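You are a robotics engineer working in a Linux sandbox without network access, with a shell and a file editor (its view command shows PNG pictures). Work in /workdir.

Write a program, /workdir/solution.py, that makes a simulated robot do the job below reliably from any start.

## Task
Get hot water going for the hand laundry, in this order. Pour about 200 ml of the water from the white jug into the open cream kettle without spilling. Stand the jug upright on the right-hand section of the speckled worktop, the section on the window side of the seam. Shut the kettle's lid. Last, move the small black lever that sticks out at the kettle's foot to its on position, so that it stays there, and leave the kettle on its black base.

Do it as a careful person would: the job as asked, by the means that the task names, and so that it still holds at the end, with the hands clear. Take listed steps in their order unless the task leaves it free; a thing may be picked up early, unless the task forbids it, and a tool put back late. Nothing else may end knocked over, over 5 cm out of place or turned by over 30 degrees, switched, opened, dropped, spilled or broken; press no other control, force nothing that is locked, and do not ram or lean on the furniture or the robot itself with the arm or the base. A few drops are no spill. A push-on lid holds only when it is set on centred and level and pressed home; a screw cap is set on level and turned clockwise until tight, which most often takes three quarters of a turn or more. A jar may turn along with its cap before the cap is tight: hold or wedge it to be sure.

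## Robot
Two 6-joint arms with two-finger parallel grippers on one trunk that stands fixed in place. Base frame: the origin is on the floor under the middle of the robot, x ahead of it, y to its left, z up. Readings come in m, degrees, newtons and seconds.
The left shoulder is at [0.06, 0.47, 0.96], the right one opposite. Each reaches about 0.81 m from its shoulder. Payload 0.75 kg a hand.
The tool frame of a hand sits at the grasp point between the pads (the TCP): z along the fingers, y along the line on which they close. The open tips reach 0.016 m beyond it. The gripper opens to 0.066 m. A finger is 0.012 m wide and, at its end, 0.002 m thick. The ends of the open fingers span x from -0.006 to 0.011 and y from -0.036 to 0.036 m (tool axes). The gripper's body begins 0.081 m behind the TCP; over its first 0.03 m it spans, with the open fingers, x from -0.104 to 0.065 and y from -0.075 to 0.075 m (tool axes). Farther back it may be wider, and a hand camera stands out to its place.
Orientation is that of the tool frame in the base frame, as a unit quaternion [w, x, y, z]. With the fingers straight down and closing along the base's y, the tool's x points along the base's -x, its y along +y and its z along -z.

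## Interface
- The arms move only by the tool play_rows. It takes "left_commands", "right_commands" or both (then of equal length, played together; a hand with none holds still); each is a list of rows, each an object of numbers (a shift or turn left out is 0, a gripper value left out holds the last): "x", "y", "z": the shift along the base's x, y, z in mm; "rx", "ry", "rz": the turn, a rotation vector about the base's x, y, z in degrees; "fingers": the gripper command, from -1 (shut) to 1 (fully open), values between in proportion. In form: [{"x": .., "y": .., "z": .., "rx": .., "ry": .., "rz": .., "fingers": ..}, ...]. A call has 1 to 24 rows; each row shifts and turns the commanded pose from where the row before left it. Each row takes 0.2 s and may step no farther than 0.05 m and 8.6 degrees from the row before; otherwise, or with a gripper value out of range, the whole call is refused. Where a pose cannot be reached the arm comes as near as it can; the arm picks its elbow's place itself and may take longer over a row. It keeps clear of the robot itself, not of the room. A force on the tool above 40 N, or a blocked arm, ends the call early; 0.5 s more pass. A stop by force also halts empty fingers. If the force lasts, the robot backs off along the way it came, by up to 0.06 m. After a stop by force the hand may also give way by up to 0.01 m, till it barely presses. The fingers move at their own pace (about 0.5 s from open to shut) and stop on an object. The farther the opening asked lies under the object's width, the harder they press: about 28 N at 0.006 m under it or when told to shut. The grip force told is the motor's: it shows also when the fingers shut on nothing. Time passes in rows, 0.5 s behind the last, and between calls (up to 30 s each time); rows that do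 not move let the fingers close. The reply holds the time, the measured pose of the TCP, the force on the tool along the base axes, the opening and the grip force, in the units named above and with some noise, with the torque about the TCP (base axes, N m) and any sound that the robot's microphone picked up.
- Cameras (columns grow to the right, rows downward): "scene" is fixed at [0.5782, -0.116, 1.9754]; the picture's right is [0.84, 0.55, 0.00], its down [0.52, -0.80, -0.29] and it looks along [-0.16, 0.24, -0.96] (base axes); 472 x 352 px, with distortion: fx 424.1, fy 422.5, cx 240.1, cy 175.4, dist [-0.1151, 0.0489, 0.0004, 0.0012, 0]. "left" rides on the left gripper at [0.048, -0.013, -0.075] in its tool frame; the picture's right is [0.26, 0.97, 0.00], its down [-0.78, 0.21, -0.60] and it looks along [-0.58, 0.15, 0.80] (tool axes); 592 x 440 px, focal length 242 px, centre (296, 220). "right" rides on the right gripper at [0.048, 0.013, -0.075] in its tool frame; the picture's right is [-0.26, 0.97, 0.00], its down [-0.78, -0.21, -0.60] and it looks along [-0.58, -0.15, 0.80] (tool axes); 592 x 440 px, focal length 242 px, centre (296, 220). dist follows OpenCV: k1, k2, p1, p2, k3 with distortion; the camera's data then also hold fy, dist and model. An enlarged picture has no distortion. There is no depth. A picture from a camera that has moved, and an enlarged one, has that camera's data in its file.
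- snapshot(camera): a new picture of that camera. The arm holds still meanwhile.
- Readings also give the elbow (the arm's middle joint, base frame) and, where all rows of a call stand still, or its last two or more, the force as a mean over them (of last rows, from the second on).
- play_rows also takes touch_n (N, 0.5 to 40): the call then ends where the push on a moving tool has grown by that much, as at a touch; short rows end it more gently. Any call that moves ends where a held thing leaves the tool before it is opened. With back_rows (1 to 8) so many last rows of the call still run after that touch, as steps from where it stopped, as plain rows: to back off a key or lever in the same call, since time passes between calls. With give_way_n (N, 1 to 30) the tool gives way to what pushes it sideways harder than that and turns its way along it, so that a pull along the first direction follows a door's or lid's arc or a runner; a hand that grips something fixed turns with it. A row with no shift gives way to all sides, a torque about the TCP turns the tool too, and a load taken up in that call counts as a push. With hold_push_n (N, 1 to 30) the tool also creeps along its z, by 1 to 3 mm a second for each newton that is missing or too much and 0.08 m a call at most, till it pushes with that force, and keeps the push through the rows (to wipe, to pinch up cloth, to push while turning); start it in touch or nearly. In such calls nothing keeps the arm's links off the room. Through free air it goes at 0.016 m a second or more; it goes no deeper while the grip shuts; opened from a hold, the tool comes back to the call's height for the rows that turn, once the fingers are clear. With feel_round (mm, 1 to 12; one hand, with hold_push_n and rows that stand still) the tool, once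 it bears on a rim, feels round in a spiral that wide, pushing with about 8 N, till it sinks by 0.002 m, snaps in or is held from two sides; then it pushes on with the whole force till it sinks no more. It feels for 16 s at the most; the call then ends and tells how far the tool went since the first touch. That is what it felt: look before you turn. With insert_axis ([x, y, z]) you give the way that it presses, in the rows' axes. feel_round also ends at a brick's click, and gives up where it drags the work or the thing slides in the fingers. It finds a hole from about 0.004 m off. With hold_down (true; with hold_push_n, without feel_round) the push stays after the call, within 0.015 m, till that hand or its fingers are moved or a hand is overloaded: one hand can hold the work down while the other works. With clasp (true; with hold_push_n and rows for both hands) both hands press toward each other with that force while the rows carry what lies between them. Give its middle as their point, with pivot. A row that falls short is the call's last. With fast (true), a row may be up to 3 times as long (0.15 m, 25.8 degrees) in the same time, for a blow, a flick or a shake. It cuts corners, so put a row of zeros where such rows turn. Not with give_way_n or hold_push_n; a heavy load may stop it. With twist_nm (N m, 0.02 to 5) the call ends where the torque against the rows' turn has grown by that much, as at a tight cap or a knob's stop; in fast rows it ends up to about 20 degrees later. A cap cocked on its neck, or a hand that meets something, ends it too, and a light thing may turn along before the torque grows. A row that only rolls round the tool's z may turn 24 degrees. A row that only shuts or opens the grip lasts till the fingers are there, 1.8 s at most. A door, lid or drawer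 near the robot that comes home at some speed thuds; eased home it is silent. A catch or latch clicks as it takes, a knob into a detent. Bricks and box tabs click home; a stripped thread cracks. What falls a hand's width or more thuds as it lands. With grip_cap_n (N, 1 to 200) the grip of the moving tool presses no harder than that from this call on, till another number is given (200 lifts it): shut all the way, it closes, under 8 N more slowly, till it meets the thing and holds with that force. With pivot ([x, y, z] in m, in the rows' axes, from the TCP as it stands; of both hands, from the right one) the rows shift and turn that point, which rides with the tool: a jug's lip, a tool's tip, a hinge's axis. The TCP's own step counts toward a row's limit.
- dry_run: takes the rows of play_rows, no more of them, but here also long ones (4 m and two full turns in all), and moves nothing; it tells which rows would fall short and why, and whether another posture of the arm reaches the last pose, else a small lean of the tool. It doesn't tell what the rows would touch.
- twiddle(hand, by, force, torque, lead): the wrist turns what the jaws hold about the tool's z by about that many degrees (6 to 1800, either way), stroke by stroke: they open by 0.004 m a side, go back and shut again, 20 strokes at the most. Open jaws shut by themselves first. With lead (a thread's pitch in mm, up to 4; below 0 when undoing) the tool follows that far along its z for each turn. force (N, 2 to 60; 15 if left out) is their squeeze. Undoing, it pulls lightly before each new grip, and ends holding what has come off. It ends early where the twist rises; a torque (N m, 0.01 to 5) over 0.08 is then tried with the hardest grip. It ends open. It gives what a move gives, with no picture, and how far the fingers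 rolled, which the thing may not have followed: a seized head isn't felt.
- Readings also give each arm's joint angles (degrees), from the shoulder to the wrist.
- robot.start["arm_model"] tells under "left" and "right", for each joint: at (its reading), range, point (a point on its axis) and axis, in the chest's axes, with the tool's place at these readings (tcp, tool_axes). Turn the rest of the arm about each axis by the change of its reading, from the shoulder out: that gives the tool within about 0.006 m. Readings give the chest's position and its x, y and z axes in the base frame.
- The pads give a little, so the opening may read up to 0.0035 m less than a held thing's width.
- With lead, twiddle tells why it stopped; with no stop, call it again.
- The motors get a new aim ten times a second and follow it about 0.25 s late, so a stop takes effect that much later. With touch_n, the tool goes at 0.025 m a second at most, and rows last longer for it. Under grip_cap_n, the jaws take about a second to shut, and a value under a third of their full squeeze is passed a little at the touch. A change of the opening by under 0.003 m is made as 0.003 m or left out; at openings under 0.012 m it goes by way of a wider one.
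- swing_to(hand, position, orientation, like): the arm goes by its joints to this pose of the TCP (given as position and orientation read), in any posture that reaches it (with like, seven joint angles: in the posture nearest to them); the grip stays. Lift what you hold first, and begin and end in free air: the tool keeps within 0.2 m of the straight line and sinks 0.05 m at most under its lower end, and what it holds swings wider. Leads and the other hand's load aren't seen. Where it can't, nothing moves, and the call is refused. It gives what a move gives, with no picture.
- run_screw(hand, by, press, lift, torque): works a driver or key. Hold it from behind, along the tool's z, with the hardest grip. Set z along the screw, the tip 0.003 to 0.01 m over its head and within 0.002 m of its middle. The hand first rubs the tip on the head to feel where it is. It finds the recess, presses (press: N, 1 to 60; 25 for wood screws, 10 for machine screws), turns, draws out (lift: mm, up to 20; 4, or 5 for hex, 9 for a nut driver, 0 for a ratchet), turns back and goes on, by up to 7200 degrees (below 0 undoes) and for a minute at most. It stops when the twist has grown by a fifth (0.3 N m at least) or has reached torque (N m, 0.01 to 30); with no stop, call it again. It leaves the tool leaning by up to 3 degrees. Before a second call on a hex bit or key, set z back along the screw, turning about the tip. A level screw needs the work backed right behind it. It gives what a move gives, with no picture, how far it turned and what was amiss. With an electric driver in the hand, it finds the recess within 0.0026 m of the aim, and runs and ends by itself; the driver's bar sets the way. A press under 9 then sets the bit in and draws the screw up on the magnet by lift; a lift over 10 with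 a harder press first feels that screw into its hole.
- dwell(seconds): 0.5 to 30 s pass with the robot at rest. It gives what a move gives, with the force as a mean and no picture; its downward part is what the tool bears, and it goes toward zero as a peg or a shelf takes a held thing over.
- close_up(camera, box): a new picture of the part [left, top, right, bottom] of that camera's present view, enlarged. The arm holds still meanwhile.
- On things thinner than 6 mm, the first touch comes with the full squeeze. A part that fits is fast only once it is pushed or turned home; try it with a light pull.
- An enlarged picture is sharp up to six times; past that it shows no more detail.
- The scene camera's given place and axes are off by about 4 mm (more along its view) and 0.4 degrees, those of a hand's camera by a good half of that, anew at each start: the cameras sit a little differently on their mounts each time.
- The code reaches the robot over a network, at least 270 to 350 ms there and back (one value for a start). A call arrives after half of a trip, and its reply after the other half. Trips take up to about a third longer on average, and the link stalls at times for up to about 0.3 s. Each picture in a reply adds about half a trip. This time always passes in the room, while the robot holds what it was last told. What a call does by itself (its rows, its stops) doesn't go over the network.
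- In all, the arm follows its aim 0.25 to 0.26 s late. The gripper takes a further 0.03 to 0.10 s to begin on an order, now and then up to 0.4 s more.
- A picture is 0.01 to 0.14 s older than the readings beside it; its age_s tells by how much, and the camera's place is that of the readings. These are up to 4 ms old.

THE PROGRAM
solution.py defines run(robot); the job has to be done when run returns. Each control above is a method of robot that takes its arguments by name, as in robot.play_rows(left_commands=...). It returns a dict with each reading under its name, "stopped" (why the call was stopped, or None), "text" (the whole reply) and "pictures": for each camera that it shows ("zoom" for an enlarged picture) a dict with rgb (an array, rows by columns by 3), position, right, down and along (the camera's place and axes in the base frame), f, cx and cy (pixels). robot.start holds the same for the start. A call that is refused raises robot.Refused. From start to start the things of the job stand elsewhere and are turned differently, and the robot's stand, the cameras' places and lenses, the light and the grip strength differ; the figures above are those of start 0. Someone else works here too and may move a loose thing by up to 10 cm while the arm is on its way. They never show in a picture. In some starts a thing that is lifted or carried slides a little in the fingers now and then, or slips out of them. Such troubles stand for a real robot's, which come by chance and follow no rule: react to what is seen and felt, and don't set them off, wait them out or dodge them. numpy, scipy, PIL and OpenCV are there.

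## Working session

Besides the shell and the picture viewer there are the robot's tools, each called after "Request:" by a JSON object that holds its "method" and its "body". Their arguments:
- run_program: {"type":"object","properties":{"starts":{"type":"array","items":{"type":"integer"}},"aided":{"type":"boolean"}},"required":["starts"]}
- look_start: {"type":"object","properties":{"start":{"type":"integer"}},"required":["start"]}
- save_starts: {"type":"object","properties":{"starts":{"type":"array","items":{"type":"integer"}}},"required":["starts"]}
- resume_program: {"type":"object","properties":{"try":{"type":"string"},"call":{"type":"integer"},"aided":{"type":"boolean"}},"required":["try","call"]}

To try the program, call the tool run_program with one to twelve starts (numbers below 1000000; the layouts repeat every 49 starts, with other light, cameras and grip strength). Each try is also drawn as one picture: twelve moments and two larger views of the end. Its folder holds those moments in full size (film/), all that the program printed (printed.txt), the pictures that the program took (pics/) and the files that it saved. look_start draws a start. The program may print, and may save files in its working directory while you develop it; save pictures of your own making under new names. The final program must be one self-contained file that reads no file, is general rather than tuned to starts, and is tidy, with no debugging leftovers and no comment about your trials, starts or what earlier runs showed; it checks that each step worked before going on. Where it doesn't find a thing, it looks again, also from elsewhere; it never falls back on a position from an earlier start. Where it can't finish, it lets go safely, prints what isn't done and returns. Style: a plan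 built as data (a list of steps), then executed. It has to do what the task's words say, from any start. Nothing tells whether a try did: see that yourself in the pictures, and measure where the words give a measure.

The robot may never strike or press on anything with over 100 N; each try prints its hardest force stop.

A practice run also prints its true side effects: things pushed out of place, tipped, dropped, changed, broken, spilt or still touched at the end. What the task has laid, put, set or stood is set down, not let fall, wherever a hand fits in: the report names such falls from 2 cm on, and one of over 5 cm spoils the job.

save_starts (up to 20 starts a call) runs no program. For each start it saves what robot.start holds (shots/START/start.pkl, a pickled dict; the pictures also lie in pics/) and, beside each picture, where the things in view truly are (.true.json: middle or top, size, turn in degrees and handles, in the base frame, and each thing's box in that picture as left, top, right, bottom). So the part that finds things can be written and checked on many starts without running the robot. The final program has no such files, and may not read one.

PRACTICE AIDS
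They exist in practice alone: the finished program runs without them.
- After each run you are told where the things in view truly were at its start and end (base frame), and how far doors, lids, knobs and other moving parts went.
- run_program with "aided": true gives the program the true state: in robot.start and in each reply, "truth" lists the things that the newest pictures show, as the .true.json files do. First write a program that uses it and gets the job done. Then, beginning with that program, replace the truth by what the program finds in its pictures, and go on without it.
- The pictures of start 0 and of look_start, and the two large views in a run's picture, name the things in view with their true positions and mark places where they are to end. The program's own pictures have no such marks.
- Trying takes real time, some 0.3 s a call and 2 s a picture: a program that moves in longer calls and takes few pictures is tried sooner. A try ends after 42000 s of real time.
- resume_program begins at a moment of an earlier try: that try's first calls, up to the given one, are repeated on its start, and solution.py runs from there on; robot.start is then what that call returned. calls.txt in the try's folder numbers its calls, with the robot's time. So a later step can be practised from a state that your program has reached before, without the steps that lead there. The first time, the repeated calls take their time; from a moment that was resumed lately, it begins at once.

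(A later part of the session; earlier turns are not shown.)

```bash
cd /workdir && cat src/a_geom.py src/d_arm.py src/g_plan.py src/e_measure.py; cat dev/log.py dev/tail.py
```

```text
import re
from collections import Counter, namedtuple
from itertools import product

import cv2
import numpy as np
from scipy.spatial.transform import Rotation

inv, norm = np.linalg.inv, np.linalg.norm
UP = np.array([0.0, 0.0, 1.0])
WORKTOP = 0.77


# ---------------------------------------------------------------- poses (4 x 4, metres and degrees)

def shift(x=0.0, y=0.0, z=0.0):
    pose = np.eye(4)
    pose[:3, 3] = x, y, z
    return pose


def turn(x=0.0, y=0.0, z=0.0):
    """The turn by a rotation vector."""
    pose = np.eye(4)
    pose[:3, :3] = cv2.Rodrigues(np.radians([x, y, z]).astype(float))[0]
    return pose


def aim(azimuth, pitch, roll=0.0):
    """A tool whose fingers point along azimuth and down by pitch; at roll 0 they close level."""
    return turn(z=azimuth) @ turn(y=90 + pitch) @ turn(z=roll)


def apply(pose, points):
    return np.asarray(points, float) @ pose[:3, :3].T + pose[:3, 3]


def wrap(angle):
    return (angle + 180.0) % 360.0 - 180.0


def heading(vector):
    return float(np.degrees(np.arctan2(vector[1], vector[0])))


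def lean(pose):
    return float(np.degrees(np.arccos(np.clip(pose[2, 2], -1, 1))))


def difference(start, end):
    """The shift and the rotation vector, in base axes, that lead from start to end."""
    spin = Rotation.from_matrix(end[:3, :3] @ start[:3, :3].T).as_rotvec(degrees=True)
    return np.r_[end[:3, 3] - start[:3, 3], spin]


def moved(pose, step):
    """The pose shifted, and turned about its own origin, by a step as difference() gives it."""
    result = turn(*step[3:]) @ pose
    result[:3, 3] = pose[:3, 3] + step[:3]
    return result


def levelled(pose):
    return shift(*pose[:3, 3]) @ turn(z=heading(pose[:3, 0]))


# ---------------------------------------------------------------- the arms

class Trouble(Exception):
    """A step did not work."""


UPPER_ARM, FOREARM, HAND = 0.3059, 0.300, 0.200
FULL_OPENING = 0.066


def between(start, end, count):
    return [moved(start, difference(start, end) * (k + 1) / count) for k in range(count)]


class Arm:
    """One arm. Its joints are soft, so it keeps the commanded pose apart from the pose that it reads."""

    def __init__(self, robot, side):
        self.robot, self.side = robot, side
        self.shoulder = np.array([0.06, 0.47 if side == "left" else -0.47, 0.96])
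        self.rest = shift(0.30, self.shoulder[1], 1.16) @ aim(0, 90)
        self.note(robot.start)
        self.command = self.pose
        self.clicks = 0

    def note(self, reply):
        w, x, y, z = reply[self.side + "_orientation"]
        self.pose = shift(*reply[self.side + "_position"])
        self.pose[:3, :3] = Rotation.from_quat([x, y, z, w]).as_matrix()
        self.opening = reply[self.side + "_grip_width"]
        self.force = np.array(reply[self.side + "_ft_force"], float)

    def fingers(self):
        return [apply(self.pose, (FINGER + [0, self.opening / 2, 0]) * [1, side, 1]) for side in (-1, 1)]

    def joints(self, pose):
        """Swing, the slopes of upper arm and forearm from the vertical, the three wrist angles; and the span."""
        line = pose[:3, 3] - HAND * pose[:3, 2] - self.shoulder
        span = norm(line)
        corners = [(a * a + span * span - b * b) / (2 * a * span) for a, b in ((UPPER_ARM, FOREARM), (FOREARM, UPPER_ARM))]
        slope, rise, fall = np.degrees(np.arccos(np.clip([line[2] / span] + corners, -1, 1)))
        wrist = (turn(z=heading(line)) @ turn(y=slope + fall)).T @ pose
        return np.array([heading(line), slope - rise, slope + fall,
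                         heading(wrist[:3, 2]), lean(wrist), heading([-wrist[2, 0], wrist[2, 1]])]), span

    def place(self, joints):
        swing, upper, fore, twist, bend, roll = joints
        return (shift(*self.shoulder) @ turn(z=swing) @ turn(y=upper) @ shift(z=UPPER_ARM) @ turn(y=fore - upper)
                @ shift(z=FOREARM) @ turn(z=twist) @ turn(y=bend) @ turn(z=roll) @ shift(z=HAND))

    def ease(self, pose):
        """Below 0 where the arm cannot take the pose; 1 where it is far from all its limits."""
        (_, upper, _, twist, bend, roll), span = self.joints(pose)
        x, _, z = apply(pose, [0, 0, -HAND])
        return min(1.0, (0.596 - span) / 0.05, (span - 0.18) / 0.05, (78 - upper) / 10, (bend - 18) / 20,
                   (120 - bend) / 15, (165 - abs(twist)) / 20, (165 - abs(roll)) / 20, max(x - 0.09, z - 0.97) / 0.03)

    def tucked(self, pose):
        """The resting posture, swung round toward a pose."""
        return self.place(np.r_[self.joints(pose)[0][0], self.joints(self.rest)[0][1:]])

    def by_joints(self, start, end):
        first, last = self.joints(start)[0], self.joints(end)[0]
        return [self.place(q) for q in np.linspace(first, last, int(np.abs(last - first).max() / 5) + 2)[1:]]

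    def send(self, rows, **options):
        """Plays rows. Gives the reply, with "short" set where they were cut short."""
        reply = self.robot.play_rows(**{self.side + "_commands": rows}, **options)
        self.note(reply)
        self.clicks += "click" in reply["text"]
        misses = re.findall(r"short by ([\d.]+) m and ([\d.]+) degrees", reply["text"])
        reply["short"] = bool(reply["stopped"]) or any(float(m) > 0.01 or float(d) > 7 for m, d in misses)
        if reply["short"]:
            self.command = self.pose
        return reply

    def follow(self, poses, step=0.03, angle=7.0, opening=None, **options):
        """Commands a path, in rows no longer than step and angle. Gives the last reply."""
        path = [self.command]
        for pose in poses:
            change = difference(path[-1], pose)
            path += between(path[-1], pose, int(max(norm(change[:3]) / step, norm(change[3:]) / angle)) + 1)
        rows = [dict(zip(("x", "y", "z", "rx", "ry", "rz"), (difference(a, b) * [1e3, 1e3, 1e3, 1, 1, 1]).tolist()))
                for a, b in zip(path, path[1:])]
        if opening is not None:
            rows[0]["fingers"] = 2 * opening / FULL_OPENING - 1
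        self.command = path[-1]
        for first in range(0, len(rows), 24):
            reply = self.send(rows[first:first + 24], **options)
            if reply["short"]:
                break
        return reply

    def move(self, poses, **options):
        reply = self.follow(poses, **options)
        if reply["short"]:
            raise Trouble(f"the {self.side} arm was stopped ({reply['stopped'] or 'out of reach'})")
        return reply

    def shove(self, goal):
        """The command that brings the hand to goal if it lags as it does now."""
        return moved(goal, np.clip(difference(self.pose, self.command), *np.outer((-1, 1), [0.035] * 3 + [7] * 3)))

    def settle(self, goal, tries=3, within=0.002):
        """Leads the command until the pose read is the goal."""
        for _ in range(tries):
            miss = difference(self.pose, goal)
            if norm(miss[:3]) < within and norm(miss[3:]) < 400 * within:
                break
            self.move([self.shove(goal)], step=0.012, angle=3)

    def grip(self, opening):
        self.send([{"fingers": 2 * opening / FULL_OPENING - 1}])


# ---------------------------------------------------------------- the plan

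Step = namedtuple("Step", "name act needed back_to", defaults=(None, None))
FIND_KETTLE, FIND_JUG = "find the kettle", "find the jug"
TRIES = 6

PLAN = [
    Step(FIND_KETTLE, Job.find_kettle),
    Step(FIND_JUG, Job.find_jug),
    Step("choose a clear place on the right-hand section", Job.choose_spot, lambda job: job.spot is None),
    Step("bring the jug's handle round to the left hand", Job.present_jug, Job.jug_is_needed, FIND_JUG),
    Step("read the water level in the jug", Job.read_level, Job.short_of_water, FIND_JUG),
    Step("take the jug by its handle", Job.take_jug, Job.short_of_water, FIND_JUG),
    Step("pour about 200 ml into the kettle", Job.pour, Job.short_of_water, FIND_KETTLE),
    Step("stand the jug on the right-hand section", Job.stand_jug, lambda job: job.holder is not None, FIND_JUG),
    Step("check the amount poured", Job.check_amount, None, FIND_JUG),
    Step("shut the lid", Job.shut_lid),
    Step("switch the kettle on", Job.switch_on),
    Step("take the hands away", Job.withdraw),
]


def get_clear(job):
    """Tries to stand a held jug down and take the hands away. Tells whether the hands are empty."""
    for _ in range(TRIES):
        try:
            job.recover()
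            break
        except (Trouble, job.robot.Refused) as trouble:
            print(f"Could not get clear: {trouble}")
    return job.holder is None


def run(robot):
    job = Job(robot)
    names = [step.name for step in PLAN]
    failures, at = Counter(), 0
    while at < len(PLAN):
        step = PLAN[at]
        try:
            if step.needed is None or step.needed(job):
                step.act(job)
            at += 1
        except (Trouble, robot.Refused) as trouble:
            print(f"Could not {step.name}: {trouble}")
            failures[step.name] += 1
            if not get_clear(job) or failures[step.name] >= TRIES:
                print("Not done: " + "; ".join(names[at:]))
                return
            at = names.index(step.back_to or step.name)
    print(f"Done: {job.first_ml - job.now_ml:.0f} ml poured, jug stood down, lid shut, kettle on.")


# ---------------------------------------------------------------- water and worktop

def water_level(view, jug):
    """The height at which the far wall inside the jug turns darker and greener, or None."""
    eye = apply(inv(jug), view.eye)
    heights = np.arange(0.0, 0.1, 0.00025)
    wall = np.stack([ring(JUG_FLOOR_RADIUS + JUG_FLARE * h, h) for h in heights])
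    wall = wall[:, np.cos(ROUND - np.radians(heading(eye))) < -0.6]
    at_rim = wall + (eye - wall) * (JUG_HEIGHT - wall[..., 2:]) / (eye[2] - wall[..., 2:])
    pixels = view.project(apply(jug, wall))
    seen = (norm(at_rim[..., :2], axis=-1) < 0.054) & view.holds(pixels)
    colour = np.log(read(cv2.GaussianBlur(view.rgb.astype(np.float32), (0, 0), 1.0), pixels) + 12)
    signal = colour.mean(-1) + 2 * (colour[..., 0] - colour[..., 1])
    rise = np.tanh(cv2.Sobel(cv2.GaussianBlur(signal, (1, 0), 0, sigmaY=2.5), -1, 0, 1) / 0.3)
    score = (rise * seen).sum(1) / np.maximum(seen.sum(1), 8)
    return float(heights[score.argmax()]) if score.max() > 0.25 else None


def volume(level):
    """The millilitres in the jug at a level."""
    low, high = (JUG_FLOOR_RADIUS + JUG_FLARE * h for h in (JUG_FLOOR, level))
    return 1e6 * np.pi * (level - JUG_FLOOR) * (low * low + low * high + high * high) / 3


def kept_at(tilt):
    """The millilitres that stay below the jug's lip at a tilt."""
    x, z = np.meshgrid(np.arange(-0.06, 0.06, 0.0005), np.arange(JUG_FLOOR, JUG_HEIGHT, 0.0005))
    cells = 0.5 * np.sqrt(np.maximum((JUG_FLOOR_RADIUS + JUG_FLARE * z) ** 2 - x ** 2, 0))
    return float(cells[np.degrees(np.arctan2(JUG_HEIGHT - z, x + JUG_POURING_RADIUS)) > tilt].sum())


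def tilt_that_leaves(millilitres):
    tilts = np.arange(84, 20, -1.0)
    return float(np.interp(millilitres, [kept_at(tilt) for tilt in tilts], tilts))


def lamp_is_lit(view, kettle):
    """Whether the blue lamp on the lever shines."""
    region = np.zeros_like(view.free)
    view.paint(region, apply(kettle @ turn(z=LEVER_SIDE), block((0.09, 0.135), (-0.022, 0.022), (0.02, 0.045))), 1)
    red, _, blue = np.moveaxis(view.rgb.astype(int), -1, 0)
    return int(((region > 0) & (blue > red + 18) & (blue > 1.5 * red)).sum()) >= 12


class Worktop:
    """The worktop's front edge, its seam, and what lies about on it, from one picture."""
    XS, YS = np.arange(0.12, 0.70, 0.002), np.arange(-0.40, 0.45, 0.002)

    def __init__(self, view, things):
        self.grid = np.stack(np.meshgrid(self.XS, self.YS, [WORKTOP], indexing="ij"), -1)[:, :, 0]
        pixels = view.project(self.grid)
        clear = view.free.copy()
        for points in things:
            view.paint(clear, points, 0)
        seen = view.holds(pixels) & (read(clear, pixels) > 0)
        colour = np.log(read(view.rgb, pixels).astype(np.float32) + 12)
        light = colour.mean(-1)
        bare = light > np.percentile(light[seen], 80) - 0.7
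        greenness = colour[..., 1] - colour[..., 0]
        bare &= np.abs(greenness - np.median(greenness[seen & bare])) < 0.15
        self.cluttered = seen & ~bare
        edges = (np.roll(bare & seen, -3, 0) & np.roll(self.cluttered, 3, 0)).sum(1)[3:-3]
        front = 3 + int(cv2.blur(edges.astype(np.float32), (1, 5)).argmax())
        sides = np.minimum(np.roll(light, 4, 1), np.roll(light, -4, 1))
        line = (sides - light > 0.08) & seen & np.roll(bare, 4, 1) & np.roll(bare, -4, 1)
        votes = cv2.dilate(line[front:front + 120].astype(np.uint8), np.ones((1, 3))).sum(0)
        self.front, self.seam = self.XS[front] + 0.01, self.YS[votes.argmax()]
        self.found = edges.max() > 100 and votes.max() > 35

    def clutter(self, place, radius):
        return float(self.cluttered[norm(self.grid[..., :2] - place, axis=-1) < radius].mean())

    def bears(self, place, margin):
        """Whether a place is on the right-hand section, this far from the seam and the front edge."""
        return place[0] > self.front + margin and place[1] < self.seam - margin

import pickle, traceback
np.set_printoptions(suppress=True, linewidth=200)
D = dict(n=0, truth={}, fits=[], calls=[], job=None)
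LINES = []
def say(*a):
    LINES.append(str(D['n']) + ' ' + ' '.join(str(x) for x in a))
def dd(A, B): return (difference(A, B) * [1e3, 1e3, 1e3, 1, 1, 1]).round(1)
class Spy:
    def __init__(s, r):
        s._r = r; s.start = dict(r.start); s.Refused = r.Refused
        if not s.start.get('pictures') or len(s.start['pictures']) < 3:
            s.start['pictures'] = {c: r.snapshot(camera=c)['pictures'][c] for c in ('scene', 'left', 'right')}
        if 'left_position' not in s.start: s.start.update({k: v for k, v in r.dwell(seconds=0.5).items() if k != 'pictures'})
        D['truth'].update({t['name']: t for t in s.start.get('truth', [])})
    def __getattr__(s, name):
        def f(**k):
            r = getattr(s._r, name)(**k); D['n'] += 1
            D['truth'].update({t['name']: t for t in r.get('truth', [])})
            if 'left_position' in r:
                ex = [l for l in r['text'].split('\n') if not l.startswith(('left_', 'right_', 'chest', 'time', 'left joints', 'right joints', 'truth'))]
                ex = [e[:220] for e in ex if e.strip() and 'mean' not in e and not e.startswith('stops so far')]
                if ex or r['stopped']: say('   TEXT', r['stopped'], ex)
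                D['calls'].append((D['n'], name, k, {a: b for a, b in r.items() if a != 'pictures'}))
            return r
        return f
def jug_truth():
    j = D['truth'].get('white jug')
    return j and shift(*j['centre']) @ turn(z=j['yaw']) @ turn(y=-j['tilt']) @ shift(-.0205, 0, -.0725)
_View_init = View.__init__
def _vi(s, picture, screens=()):
    _View_init(s, picture, screens); s.src = (picture, screens); s.n = D['n']
View.__init__ = _vi
_match = match
def match(view, shape, guess, *a, **k):
    P, S = _match(view, shape, guess, *a, **k)
    import sys
    caller = sys._getframe(1).f_code.co_name
    if caller != 'search':
        isjug = shape in (jug_shape, held_jug_shape)
        j = D['truth'].get('white jug')
        D['fits'].append(dict(n=view.n, src=view.src, jug=isjug, guess=guess, args=[tuple(x) for x in a], pose=P, shares=S, truth=j, angles=getattr(shape,'angles',())))
        say('  match', 'jug' if isjug else 'kettle', sys._getframe(2).f_code.co_name, dd(guess, P), ' '.join(f'{k} {v:.2f}' for k, v in S.items()))
    return P, S
_mh = match_held
def match_held(view, guess):
    P, S = _mh(view, guess)
    D['fits'].append(dict(n=view.n, src=view.src, jug=True, held=True, guess=guess, pose=P, shares=S, truth=D['truth'].get('white jug'), bearings=D['job'].bearings))
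    say('  match held', dd(guess, P), ' '.join(f'{k} {v:.2f}' for k, v in S.items()))
    return P, S
_ks = kettle_shape
def kettle_shape(*a):
    f = _ks(*a); f.angles = a; return f
_wl = water_level
def water_level(v, j):
    h = _wl(v, j); say('  level', h and round(h * 1e3, 1), h and round(volume(h))); return h
def spy(cls, name, after):
    old = getattr(cls, name)
    def new(s, *a, **k):
        r = old(s, *a, **k); after(s, r, *a); return r
    new.__name__ = name
    setattr(cls, name, new)
def tj():
    j = D['truth'].get('white jug'); return j and (j['centre'], j['yaw'], j['tilt'], j['foot_top_z'])
def peek(job):
    if job.robot.start.get('truth'): job.view('scene')
    return tj()
def st(a): return f"{a.side[0]} p {(a.pose[:3,3]*1e3).round(0)} lag {dd(a.command, a.pose)} F {a.force.round(0)} w {a.opening}"
spy(Job, 'search', lambda s, r, *a: say('found', a[0], r[:3, 3].round(3), round(heading(r[:3, 0])), 'true', jug_truth() is not None and a[0] == 'jug' and dd(jug_truth(), r)))
spy(Job, 'best_stroke', lambda s, r: say('stroke', r[0].side, 'side', round(heading(r[1][:3, 3])), 'pitch', round(lean(r[1]) - 90), 'angle', round(r[2])))
spy(Job, 'take_over', lambda s, r, arm, *a: say('seized', st(arm), peek(s)))
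spy(Job, 'let_go', lambda s, r: say('let go', peek(s)))
def wj(s, r):
    J = s.held_jug(); c = apply(J, [.0205, 0, .0725])
    say('watch', round(r, 1), 'est', c.round(3), round(heading(J[:3, 0])), round(lean(J), 1), 'true', tj(), st(s.left))
spy(Job, 'watch_jug', wj)
_send = Arm.send
def send(s, rows, **k):
    import sys
    r = _send(s, rows, **k); f = sys._getframe(1); names = []
    while f and len(names) < 5: names.append(f.f_code.co_name); f = f.f_back
    say('      .', [n for n in names if n not in ('follow', 'move', 'new', 'run')][:2], len(rows), st(s)); return r
Arm.send = send
_init = Job.__init__
def init(s, r): _init(s, r); D['job'] = s
Job.__init__ = init
_print = print
def print(*a): say('PRINT', *a); _print(*a)
_run = run
def run(robot):
    try: _run(Spy(robot))
    except Exception as e:
        say(traceback.format_exc()); _print('EXC', repr(e))
    j = D['job']; _print('ml', j.first_ml and round(j.first_ml), j.now_ml and round(j.now_ml))
    open('dev.txt', 'w').write('\n'.join(LINES) + '\n')
    pickle.dump(dict(extra=D.get('extra'), fits=D['fits'], calls=D['calls'], state={k: v for k, v in j.__dict__.items() if k in ('kettle', 'jug', 'spot', 'hold')}), open('log.pkl', 'wb'))
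D['extra'] = []
def shot(s, tag, camera, around, margin):
    v = s.view(camera, around, margin); D['extra'].append((tag, D['n'], v.src, s.kettle))
def floor(s): shot(s, 'floor', 'scene', apply(s.kettle, ring(0.2, 0)), 0.0)
PLAN.insert(5, Step('floor', floor)); PLAN.insert(-4 + 1, Step('floor2', floor))
```

Request:
{"method": "run_program", "body": {"starts": [32,33,34,35,36,37,38,39,24,0,2,5], "aided": true}}

```text
start 32: the program ran to its end; ended at 503 s after 246 calls; force stops 0; side effects: none; picture: runs/021_start32/film.png
truly, at the start (base frame, m): white jug middle [0.389, 0.049, 0.843], turned -79.0 degrees; kettle middle [0.57, 0.196, 0.884], turned -90.0 degrees; wash cupboard worktop top [0.559, -0.062, 0.77], turned -90.0 degrees; kettle lid middle [0.571, 0.174, 1.042], turned to 81.8 degrees (shut 0.0, open 82.0); kettle switch middle [0.473, 0.172, 0.808], turned to 0.0 degrees (shut 0.0, open 14.0)
truly, at the end (base frame, m): white jug middle [0.441, -0.044, 0.843], turned 106.0 degrees; kettle middle [0.57, 0.196, 0.884], turned -90.0 degrees; wash cupboard worktop top [0.559, -0.062, 0.77], turned -90.0 degrees; kettle lid middle [0.571, 0.224, 0.985], turned to -0.0 degrees (shut 0.0, open 82.0); kettle switch middle [0.475, 0.172, 0.799], turned to 14.0 degrees (shut 0.0, open 14.0); bar of soap middle [0.398, 0.745, 0.824], turned -90.0 degrees; spray bottle trigger middle [0.727, 0.474, 0.995], turned to -0.0 degrees (shut 0.0, open 20.0)
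truly, parts that move: kettle lid turns from 0 (shut) to 82 (open) degrees: 81.8 at the start, -0 to 81.8 on the way, -0 at the end; kettle switch turns from 0 (shut) to 14 (open) degrees: 0 at the start, 0 to 14 on the way, 14 at the end; wash cupboard drawer slides from 0 (shut) to 415 (open) mm: 0 at the start, 0 to 0 on the way, 0 at the end; shampoo bottle flip lid turns from 0 (shut) to 150 (open) degrees: -0 at the start, -0 to -0 on the way, -0 at the end; shower gel bottle flip lid turns from 0 (shut) to 150 (open) degrees: -0 at the start, -0 to -0 on the way, -0 at the end; spray bottle trigger turns from 0 (shut) to 20 (open) degrees: -0 at the start, -0 to -0 on the way, -0 at the end; top drawer unit drawer slides from 0 (shut) to 415 (open) mm: 0 at the start, 0 to 0 on the way, 0 at the end
Done: 207 ml poured, jug stood down, lid shut, kettle on.
ml 268 61

start 33: the program ran to its end; ended at 333 s after 152 calls; force stops 0; side effects: none; picture: runs/021_start33/film.png
truly, at the start (base frame, m): white jug middle [0.312, 0.094, 0.843], turned 150.0 degrees; kettle middle [0.52, 0.196, 0.884], turned -90.0 degrees; wash cupboard worktop top [0.509, -0.062, 0.77], turned -90.0 degrees; kettle lid middle [0.521, 0.174, 1.042], turned to 81.8 degrees (shut 0.0, open 82.0); kettle switch middle [0.423, 0.172, 0.808], turned to 0.0 degrees (shut 0.0, open 14.0); nail brush middle [0.69, 0.145, 1.387], turned -10.0 degrees
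truly, at the end (base frame, m): white jug middle [0.42, -0.042, 0.843], turned 105.0 degrees; kettle middle [0.52, 0.196, 0.884], turned -90.0 degrees; wash cupboard worktop top [0.509, -0.062, 0.77], turned -90.0 degrees; kettle lid middle [0.521, 0.224, 0.985], turned to -0.0 degrees (shut 0.0, open 82.0); kettle switch middle [0.425, 0.172, 0.799], turned to 14.0 degrees (shut 0.0, open 14.0); spray bottle trigger middle [0.677, 0.474, 0.995], turned to -0.0 degrees (shut 0.0, open 20.0); bar of soap middle [0.348, 0.745, 0.824], turned -90.0 degrees; lid middle [0.7, 0.56, 0.971], turned -90.0 degrees; soap dish middle [0.348, 0.745, 0.812], turned -90.0 degrees
truly, parts that move: kettle lid turns from 0 (shut) to 82 (open) degrees: 81.8 at the start, -0 to 81.8 on the way, -0 at the end; kettle switch turns from 0 (shut) to 14 (open) degrees: 0 at the start, 0 to 14 on the way, 14 at the end; spray bottle trigger turns from 0 (shut) to 20 (open) degrees: -0 at the start, -0 to -0 on the way, -0 at the end; wash cupboard drawer slides from 0 (shut) to 415 (open) mm: 0 at the start, 0 to 0 on the way, 0 at the end; top drawer unit drawer slides from 0 (shut) to 415 (open) mm: 0 at the start, 0 to 0 on the way, 0 at the end; shampoo bottle flip lid turns from 0 (shut) to 150 (open) degrees: -0 at the start, -0 to -0 on the way, -0 at the end; shower gel bottle flip lid turns from 0 (shut) to 150 (open) degrees: -0 at the start, -0 to -0 on the way, -0 at the end; second drawer unit drawer slides from 0 (shut) to 415 (open) mm: 0 at the start, 0 to 0 on the way, 0 at the end
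Done: 203 ml poured, jug stood down, lid shut, kettle on.
ml 278 75

start 34: the program ran to its end; ended at 320 s after 144 calls; force stops 0; side effects: none; picture: runs/021_start34/film.png
truly, at the start (base frame, m): white jug middle [0.413, -0.12, 0.843], turned -91.0 degrees; kettle middle [0.57, 0.196, 0.884], turned -90.0 degrees; wash cupboard worktop top [0.559, -0.062, 0.77], turned -90.0 degrees; kettle lid middle [0.571, 0.174, 1.042], turned to 81.8 degrees (shut 0.0, open 82.0); kettle switch middle [0.473, 0.172, 0.808], turned to 0.0 degrees (shut 0.0, open 14.0)
truly, at the end (base frame, m): white jug middle [0.425, -0.044, 0.843], turned 102.0 degrees; kettle middle [0.57, 0.196, 0.884], turned -90.0 degrees; wash cupboard worktop top [0.559, -0.062, 0.77], turned -90.0 degrees; kettle lid middle [0.571, 0.224, 0.985], turned to -0.0 degrees (shut 0.0, open 82.0); kettle switch middle [0.475, 0.173, 0.799], turned to 14.0 degrees (shut 0.0, open 14.0); bar of soap middle [0.398, 0.745, 0.824], turned -90.0 degrees
truly, parts that move: kettle lid turns from 0 (shut) to 82 (open) degrees: 81.8 at the start, -0 to 81.8 on the way, -0 at the end; kettle switch turns from 0 (shut) to 14 (open) degrees: 0 at the start, 0 to 14 on the way, 14 at the end; shampoo bottle flip lid turns from 0 (shut) to 150 (open) degrees: -0 at the start, -0 to -0 on the way, -0 at the end; wash cupboard drawer slides from 0 (shut) to 415 (open) mm: 0 at the start, 0 to 0 on the way, 0 at the end; top drawer unit drawer slides from 0 (shut) to 415 (open) mm: 0 at the start, 0 to 0 on the way, 0 at the end; spray bottle trigger turns from 0 (shut) to 20 (open) degrees: -0 at the start, -0 to -0 on the way, -0 at the end
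Done: 207 ml poured, jug stood down, lid shut, kettle on.
ml 280 73

start 35: the program ran to its end; ended at 261 s after 105 calls; force stops 0; side effects: none; picture: runs/021_start35/film.png
truly, at the start (base frame, m): white jug middle [0.403, -0.038, 0.843], turned 116.0 degrees; kettle middle [0.57, 0.196, 0.884], turned -90.0 degrees; wash cupboard worktop top [0.559, -0.062, 0.77], turned -90.0 degrees; kettle lid middle [0.571, 0.174, 1.042], turned to 81.8 degrees (shut 0.0, open 82.0); kettle switch middle [0.473, 0.172, 0.808], turned to 0.0 degrees (shut 0.0, open 14.0)
truly, at the end (base frame, m): white jug middle [0.418, -0.042, 0.843], turned 101.0 degrees; kettle middle [0.57, 0.196, 0.884], turned -90.0 degrees; wash cupboard worktop top [0.559, -0.062, 0.77], turned -90.0 degrees; kettle lid middle [0.571, 0.224, 0.985], turned to -0.0 degrees (shut 0.0, open 82.0); kettle switch middle [0.474, 0.172, 0.799], turned to 14.0 degrees (shut 0.0, open 14.0); bar of soap middle [0.398, 0.745, 0.824], turned -90.0 degrees; soap dish middle [0.398, 0.745, 0.812], turned -90.0 degrees
truly, parts that move: kettle lid turns from 0 (shut) to 82 (open) degrees: 81.8 at the start, -0 to 81.8 on the way, -0 at the end; kettle switch turns from 0 (shut) to 14 (open) degrees: 0 at the start, 0 to 14 on the way, 14 at the end; wash cupboard drawer slides from 0 (shut) to 415 (open) mm: 0 at the start, 0 to 0 on the way, 0 at the end; shampoo bottle flip lid turns from 0 (shut) to 150 (open) degrees: -0 at the start, -0 to -0 on the way, -0 at the end; shower gel bottle flip lid turns from 0 (shut) to 150 (open) degrees: -0 at the start, -0 to -0 on the way, -0 at the end; spray bottle trigger turns from 0 (shut) to 20 (open) degrees: -0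 at the start, -0 to -0 on the way, -0 at the end; top drawer unit drawer slides from 0 (shut) to 415 (open) mm: 0 at the start, 0 to 0 on the way, 0 at the end; second drawer unit drawer slides from 0 (shut) to 415 (open) mm: 0 at the start, 0 to 0 on the way, 0 at the end
Done: 206 ml poured, jug stood down, lid shut, kettle on.
ml 292 86

start 36: the program ran to its end; ended at 325 s after 148 calls; force stops 0; side effects: none; picture: runs/021_start36/film.png
truly, at the start (base frame, m): white jug middle [0.401, -0.078, 0.843], turned 27.0 degrees; kettle middle [0.57, 0.196, 0.884], turned -90.0 degrees; wash cupboard worktop top [0.559, -0.062, 0.77], turned -90.0 degrees; kettle lid middle [0.571, 0.174, 1.042], turned to 81.8 degrees (shut 0.0, open 82.0); kettle switch middle [0.473, 0.172, 0.808], turned to 0.0 degrees (shut 0.0, open 14.0)
truly, at the end (base frame, m): white jug middle [0.437, -0.044, 0.843], turned 109.0 degrees; kettle middle [0.57, 0.196, 0.884], turned -90.0 degrees; wash cupboard worktop top [0.559, -0.062, 0.77], turned -90.0 degrees; kettle lid middle [0.571, 0.224, 0.985], turned to -0.0 degrees (shut 0.0, open 82.0); kettle switch middle [0.475, 0.172, 0.799], turned to 14.0 degrees (shut 0.0, open 14.0); bar of soap middle [0.398, 0.745, 0.824], turned -90.0 degrees
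truly, parts that move: kettle lid turns from 0 (shut) to 82 (open) degrees: 81.8 at the start, 0 to 81.8 on the way, -0 at the end; kettle switch turns from 0 (shut) to 14 (open) degrees: 0 at the start, 0 to 14 on the way, 14 at the end; wash cupboard drawer slides from 0 (shut) to 415 (open) mm: 0 at the start, 0 to 0 on the way, 0 at the end; shampoo bottle flip lid turns from 0 (shut) to 150 (open) degrees: -0 at the start, -0 to -0 on the way, -0 at the end; shower gel bottle flip lid turns from 0 (shut) to 150 (open) degrees: -0 at the start, -0 to -0 on the way, -0 at the end; spray bottle trigger turns from 0 (shut) to 20 (open) degrees: -0 at the start, -0 to -0 on the way, -0 at the end; top drawer unit drawer slides from 0 (shut) to 415 (open) mm: 0 at the start, 0 to 0 on the way, 0 at the end; second drawer unit drawer slides from 0 (shut) to 415 (open) mm: 0 at the start, 0 to 0 on the way, 0 at the end
Done: 206 ml poured, jug stood down, lid shut, kettle on.
ml 278 72

start 37: the program ran to its end; ended at 325 s after 142 calls; force stops 0; side effects: none; picture: runs/021_start37/film.png
truly, at the start (base frame, m): white jug middle [0.587, -0.06, 0.843], turned -9.0 degrees; kettle middle [0.57, 0.196, 0.884], turned -90.0 degrees; wash cupboard worktop top [0.559, -0.062, 0.77], turned -90.0 degrees; kettle lid middle [0.571, 0.174, 1.042], turned to 81.8 degrees (shut 0.0, open 82.0); kettle switch middle [0.473, 0.172, 0.808], turned to 0.0 degrees (shut 0.0, open 14.0)
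truly, at the end (base frame, m): white jug middle [0.446, -0.044, 0.843], turned 100.0 degrees; kettle middle [0.57, 0.196, 0.884], turned -90.0 degrees; wash cupboard worktop top [0.559, -0.062, 0.77], turned -90.0 degrees; kettle lid middle [0.571, 0.224, 0.985], turned to -0.0 degrees (shut 0.0, open 82.0); kettle switch middle [0.475, 0.172, 0.799], turned to 14.0 degrees (shut 0.0, open 14.0)
truly, parts that move: kettle lid turns from 0 (shut) to 82 (open) degrees: 81.8 at the start, -0 to 81.8 on the way, -0 at the end; kettle switch turns from 0 (shut) to 14 (open) degrees: 0 at the start, 0 to 14 on the way, 14 at the end; shampoo bottle flip lid turns from 0 (shut) to 150 (open) degrees: -0 at the start, -0 to -0 on the way, -0 at the end; shower gel bottle flip lid turns from 0 (shut) to 150 (open) degrees: -0 at the start, -0 to -0 on the way, -0 at the end; wash cupboard drawer slides from 0 (shut) to 415 (open) mm: 0 at the start, 0 to 0 on the way, 0 at the end; spray bottle trigger turns from 0 (shut) to 20 (open) degrees: -0 at the start, -0 to -0 on the way, -0 at the end; top drawer unit drawer slides from 0 (shut) to 415 (open) mm: 0 at the start, 0 to 0 on the way, 0 at the end; second drawer unit drawer slides from 0 (shut) to 415 (open) mm: 0 at the start, 0 to 0 on the way, 0 at the end
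Done: 199 ml poured, jug stood down, lid shut, kettle on.
ml 252 53

start 38: the program ran to its end; ended at 315 s after 140 calls; force stops 0; side effects: none; picture: runs/021_start38/film.png
truly, at the start (base frame, m): white jug middle [0.5, -0.023, 0.843], turned 112.0 degrees; kettle middle [0.57, 0.196, 0.884], turned -90.0 degrees; wash cupboard worktop top [0.559, -0.062, 0.77], turned -90.0 degrees; kettle lid middle [0.571, 0.174, 1.042], turned to 81.8 degrees (shut 0.0, open 82.0); kettle switch middle [0.473, 0.172, 0.808], turned to 0.0 degrees (shut 0.0, open 14.0)
truly, at the end (base frame, m): white jug middle [0.427, -0.043, 0.843], turned 101.0 degrees; kettle middle [0.57, 0.196, 0.884], turned -90.0 degrees; wash cupboard worktop top [0.559, -0.062, 0.77], turned -90.0 degrees; kettle lid middle [0.571, 0.224, 0.985], turned to -0.0 degrees (shut 0.0, open 82.0); kettle switch middle [0.474, 0.173, 0.799], turned to 14.0 degrees (shut 0.0, open 14.0); bar of soap middle [0.398, 0.745, 0.824], turned -90.0 degrees
truly, parts that move: kettle lid turns from 0 (shut) to 82 (open) degrees: 81.8 at the start, -0 to 81.8 on the way, -0 at the end; kettle switch turns from 0 (shut) to 14 (open) degrees: 0 at the start, 0 to 14 on the way, 14 at the end; shampoo bottle flip lid turns from 0 (shut) to 150 (open) degrees: -0 at the start, -0 to -0 on the way, -0 at the end; shower gel bottle flip lid turns from 0 (shut) to 150 (open) degrees: -0 at the start, -0 to -0 on the way, -0 at the end; wash cupboard drawer slides from 0 (shut) to 415 (open) mm: 0 at the start, 0 to 0 on the way, 0 at the end; spray bottle trigger turns from 0 (shut) to 20 (open) degrees: -0 at the start, -0 to -0 on the way, -0 at the end; top drawer unit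 drawer slides from 0 (shut) to 415 (open) mm: 0 at the start, 0 to 0 on the way, 0 at the end; second drawer unit drawer slides from 0 (shut) to 415 (open) mm: 0 at the start, 0 to 0 on the way, 0 at the end
Done: 195 ml poured, jug stood down, lid shut, kettle on.
ml 253 58

start 39: the program ran to its end; ended at 327 s after 137 calls; force stops 0; side effects: none; picture: runs/021_start39/film.png
truly, at the start (base frame, m): white jug middle [0.577, 0.017, 0.843], turned 81.0 degrees; kettle middle [0.57, 0.246, 0.884], turned -90.0 degrees; wash cupboard worktop top [0.559, -0.012, 0.77], turned -90.0 degrees; kettle lid middle [0.571, 0.224, 1.042], turned to 81.8 degrees (shut 0.0, open 82.0); kettle switch middle [0.473, 0.222, 0.808], turned to 0.0 degrees (shut 0.0, open 14.0)
truly, at the end (base frame, m): white jug middle [0.416, 0.001, 0.843], turned 97.0 degrees; kettle middle [0.57, 0.246, 0.884], turned -90.0 degrees; wash cupboard worktop top [0.559, -0.012, 0.77], turned -90.0 degrees; kettle lid middle [0.571, 0.274, 0.985], turned to -0.0 degrees (shut 0.0, open 82.0); kettle switch middle [0.474, 0.223, 0.799], turned to 14.0 degrees (shut 0.0, open 14.0)
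truly, parts that move: kettle lid turns from 0 (shut) to 82 (open) degrees: 81.8 at the start, 0 to 81.8 on the way, -0 at the end; kettle switch turns from 0 (shut) to 14 (open) degrees: 0 at the start, 0 to 14 on the way, 14 at the end; shampoo bottle flip lid turns from 0 (shut) to 150 (open) degrees: -0 at the start, -0 to -0 on the way, -0 at the end; wash cupboard drawer slides from 0 (shut) to 415 (open) mm: 0 at the start, 0 to 0 on the way, 0 at the end; shower gel bottle flip lid turns from 0 (shut) to 150 (open) degrees: -0 at the start, -0 to -0 on the way, -0 at the end; spray bottle trigger turns from 0 (shut) to 20 (open) degrees: -0 at the start, -0 to -0 on the way, -0 at the end; top drawer unit drawer slides from 0 (shut) to 415 (open) mm: 0 at the start, 0 to 0 on the way, 0 at the end
Done: 214 ml poured, jug stood down, lid shut, kettle on.
ml 294 80

start 24: the program ran to its end; ended at 402 s after 180 calls; force stops 0; side effects: none; picture: runs/021_start24/film.png
truly, at the start (base frame, m): white jug middle [0.477, 0.025, 0.843], turned -63.0 degrees; kettle middle [0.52, 0.246, 0.884], turned -90.0 degrees; wash cupboard worktop top [0.509, -0.012, 0.77], turned -90.0 degrees; kettle lid middle [0.521, 0.224, 1.042], turned to 81.8 degrees (shut 0.0, open 82.0); kettle switch middle [0.423, 0.222, 0.808], turned to 0.0 degrees (shut 0.0, open 14.0); body butter jar middle [0.69, 0.28, 1.395], turned -90.0 degrees
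truly, at the end (base frame, m): white jug middle [0.434, 0.005, 0.843], turned 106.0 degrees; kettle middle [0.52, 0.246, 0.884], turned -90.0 degrees; wash cupboard worktop top [0.509, -0.012, 0.77], turned -90.0 degrees; kettle lid middle [0.521, 0.274, 0.985], turned to -0.0 degrees (shut 0.0, open 82.0); kettle switch middle [0.425, 0.222, 0.799], turned to 14.0 degrees (shut 0.0, open 14.0); spray bottle trigger middle [0.677, 0.524, 0.995], turned to -0.0 degrees (shut 0.0, open 20.0)
truly, parts that move: kettle lid turns from 0 (shut) to 82 (open) degrees: 81.8 at the start, -0 to 81.8 on the way, -0 at the end; kettle switch turns from 0 (shut) to 14 (open) degrees: 0 at the start, 0 to 14 on the way, 14 at the end; spray bottle trigger turns from 0 (shut) to 20 (open) degrees: -0 at the start, -0 to -0 on the way, -0 at the end; shampoo bottle flip lid turns from 0 (shut) to 150 (open) degrees: -0 at the start, -0 to -0 on the way, -0 at the end; wash cupboard drawer slides from 0 (shut) to 415 (open) mm: 0 at the start, 0 to 0 on the way, 0 at the end; top drawer unit drawer slides from 0 (shut) to 415 (open) mm: 0 at the start, 0 to 0 on the way, 0 at the end
Done: 203 ml poured, jug stood down, lid shut, kettle on.
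ml 286 83

start 0: the program ran to its end; ended at 268 s after 109 calls; force stops 0; side effects: none; picture: runs/021_start0/film.png
truly, at the start (base frame, m): white jug middle [0.445, 0.015, 0.843], turned 112.0 degrees; kettle middle [0.57, 0.246, 0.884], turned -90.0 degrees; wash cupboard worktop top [0.559, -0.012, 0.77], turned -90.0 degrees; kettle lid middle [0.571, 0.224, 1.042], turned to 81.8 degrees (shut 0.0, open 82.0); kettle switch middle [0.473, 0.222, 0.808], turned to 0.0 degrees (shut 0.0, open 14.0)
truly, at the end (base frame, m): white jug middle [0.429, 0.006, 0.843], turned 99.0 degrees; kettle middle [0.57, 0.246, 0.884], turned -90.0 degrees; wash cupboard worktop top [0.559, -0.012, 0.77], turned -90.0 degrees; kettle lid middle [0.571, 0.274, 0.985], turned to -0.0 degrees (shut 0.0, open 82.0); kettle switch middle [0.475, 0.223, 0.799], turned to 14.0 degrees (shut 0.0, open 14.0)
truly, parts that move: kettle lid turns from 0 (shut) to 82 (open) degrees: 81.8 at the start, -0 to 81.8 on the way, -0 at the end; kettle switch turns from 0 (shut) to 14 (open) degrees: 0 at the start, 0 to 14 on the way, 14 at the end; wash cupboard drawer slides from 0 (shut) to 415 (open) mm: 0 at the start, 0 to 0 on the way, 0 at the end; shower gel bottle flip lid turns from 0 (shut) to 150 (open) degrees: -0 at the start, -0 to -0 on the way, -0 at the end; spray bottle trigger turns from 0 (shut) to 20 (open) degrees: -0 at the start, -0 to -0 on the way, -0 at the end; top drawer unit drawer slides from 0 (shut) to 415 (open) mm: 0 at the start, 0 to 0 on the way, 0 at the end
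Done: 197 ml poured, jug stood down, lid shut, kettle on.
ml 253 56

start 2: the program ran to its end; ended at 311 s after 134 calls; force stops 0; side effects: none; picture: runs/021_start2/film.png
truly, at the start (base frame, m): white jug middle [0.36, 0.006, 0.843], turned 69.0 degrees; kettle middle [0.57, 0.196, 0.884], turned -90.0 degrees; wash cupboard worktop top [0.559, -0.062, 0.77], turned -90.0 degrees; kettle lid middle [0.571, 0.174, 1.042], turned to 81.8 degrees (shut 0.0, open 82.0); kettle switch middle [0.473, 0.172, 0.808], turned to 0.0 degrees (shut 0.0, open 14.0)
truly, at the end (base frame, m): white jug middle [0.427, -0.034, 0.843], turned 104.0 degrees; kettle middle [0.57, 0.196, 0.884], turned -90.0 degrees; wash cupboard worktop top [0.559, -0.062, 0.77], turned -90.0 degrees; kettle lid middle [0.571, 0.224, 0.985], turned to -0.0 degrees (shut 0.0, open 82.0); kettle switch middle [0.475, 0.172, 0.799], turned to 14.0 degrees (shut 0.0, open 14.0); bar of soap middle [0.398, 0.745, 0.824], turned -90.0 degrees
truly, parts that move: kettle lid turns from 0 (shut) to 82 (open) degrees: 81.8 at the start, -0 to 81.8 on the way, -0 at the end; kettle switch turns from 0 (shut) to 14 (open) degrees: 0 at the start, 0 to 14 on the way, 14 at the end; wash cupboard drawer slides from 0 (shut) to 415 (open) mm: 0 at the start, 0 to 0 on the way, 0 at the end; shampoo bottle flip lid turns from 0 (shut) to 150 (open) degrees: -0 at the start, -0 to -0 on the way, -0 at the end; shower gel bottle flip lid turns from 0 (shut) to 150 (open) degrees: -0 at the start, -0 to -0 on the way, -0 at the end; spray bottle trigger turns from 0 (shut) to 20 (open) degrees: -0 at the start, -0 to -0 on the way, -0 at the end; top drawer unit drawer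 slides from 0 (shut) to 415 (open) mm: 0 at the start, 0 to 0 on the way, 0 at the end
Could not bring the jug's handle round to the left hand: the left arm was stopped (stopped in row 10 (left hand): the held thing left the tool; the commanded pose is now the measured one)
Done: 200 ml poured, jug stood down, lid shut, kettle on.
ml 288 88

start 5: the program ran to its end; ended at 365 s after 163 calls; force stops 0; side effects: none; picture: runs/021_start5/film.png
truly, at the start (base frame, m): white jug middle [0.358, 0.018, 0.843], turned 91.0 degrees; kettle middle [0.57, 0.246, 0.884], turned -90.0 degrees; wash cupboard worktop top [0.559, -0.012, 0.77], turned -90.0 degrees; kettle lid middle [0.571, 0.224, 1.042], turned to 81.8 degrees (shut 0.0, open 82.0); kettle switch middle [0.473, 0.222, 0.808], turned to 0.0 degrees (shut 0.0, open 14.0)
truly, at the end (base frame, m): white jug middle [0.439, 0.005, 0.843], turned 106.0 degrees; kettle middle [0.57, 0.246, 0.884], turned -90.0 degrees; wash cupboard worktop top [0.559, -0.012, 0.77], turned -90.0 degrees; kettle lid middle [0.571, 0.274, 0.985], turned to -0.0 degrees (shut 0.0, open 82.0); kettle switch middle [0.475, 0.222, 0.799], turned to 14.0 degrees (shut 0.0, open 14.0)
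truly, parts that move: kettle lid turns from 0 (shut) to 82 (open) degrees: 81.8 at the start, -0 to 81.8 on the way, -0 at the end; kettle switch turns from 0 (shut) to 14 (open) degrees: 0 at the start, 0 to 14 on the way, 14 at the end; wash cupboard drawer slides from 0 (shut) to 415 (open) mm: 0 at the start, 0 to 0 on the way, 0 at the end; shampoo bottle flip lid turns from 0 (shut) to 150 (open) degrees: -0 at the start, -0 to -0 on the way, -0 at the end; shower gel bottle flip lid turns from 0 (shut) to 150 (open) degrees: -0 at the start, -0 to -0 on the way, -0 at the end; spray bottle trigger turns from 0 (shut) to 20 (open) degrees: -0 at the start, -0 to -0 on the way, -0 at the end; top drawer unit drawer slides from 0 (shut) to 415 (open) mm: 0 at the start, 0 to 0 on the way, 0 at the end; second drawer unit drawer slides from 0 (shut) to 415 (open) mm: 0 at the start, 0 to 0 on the way, 0 at the end
Could not bring the jug's handle round to the left hand: the left arm was stopped (stopped in row 7 (left hand): the held thing left the tool; the commanded pose is now the measured one)
Done: 202 ml poured, jug stood down, lid shut, kettle on.
ml 290 88
```

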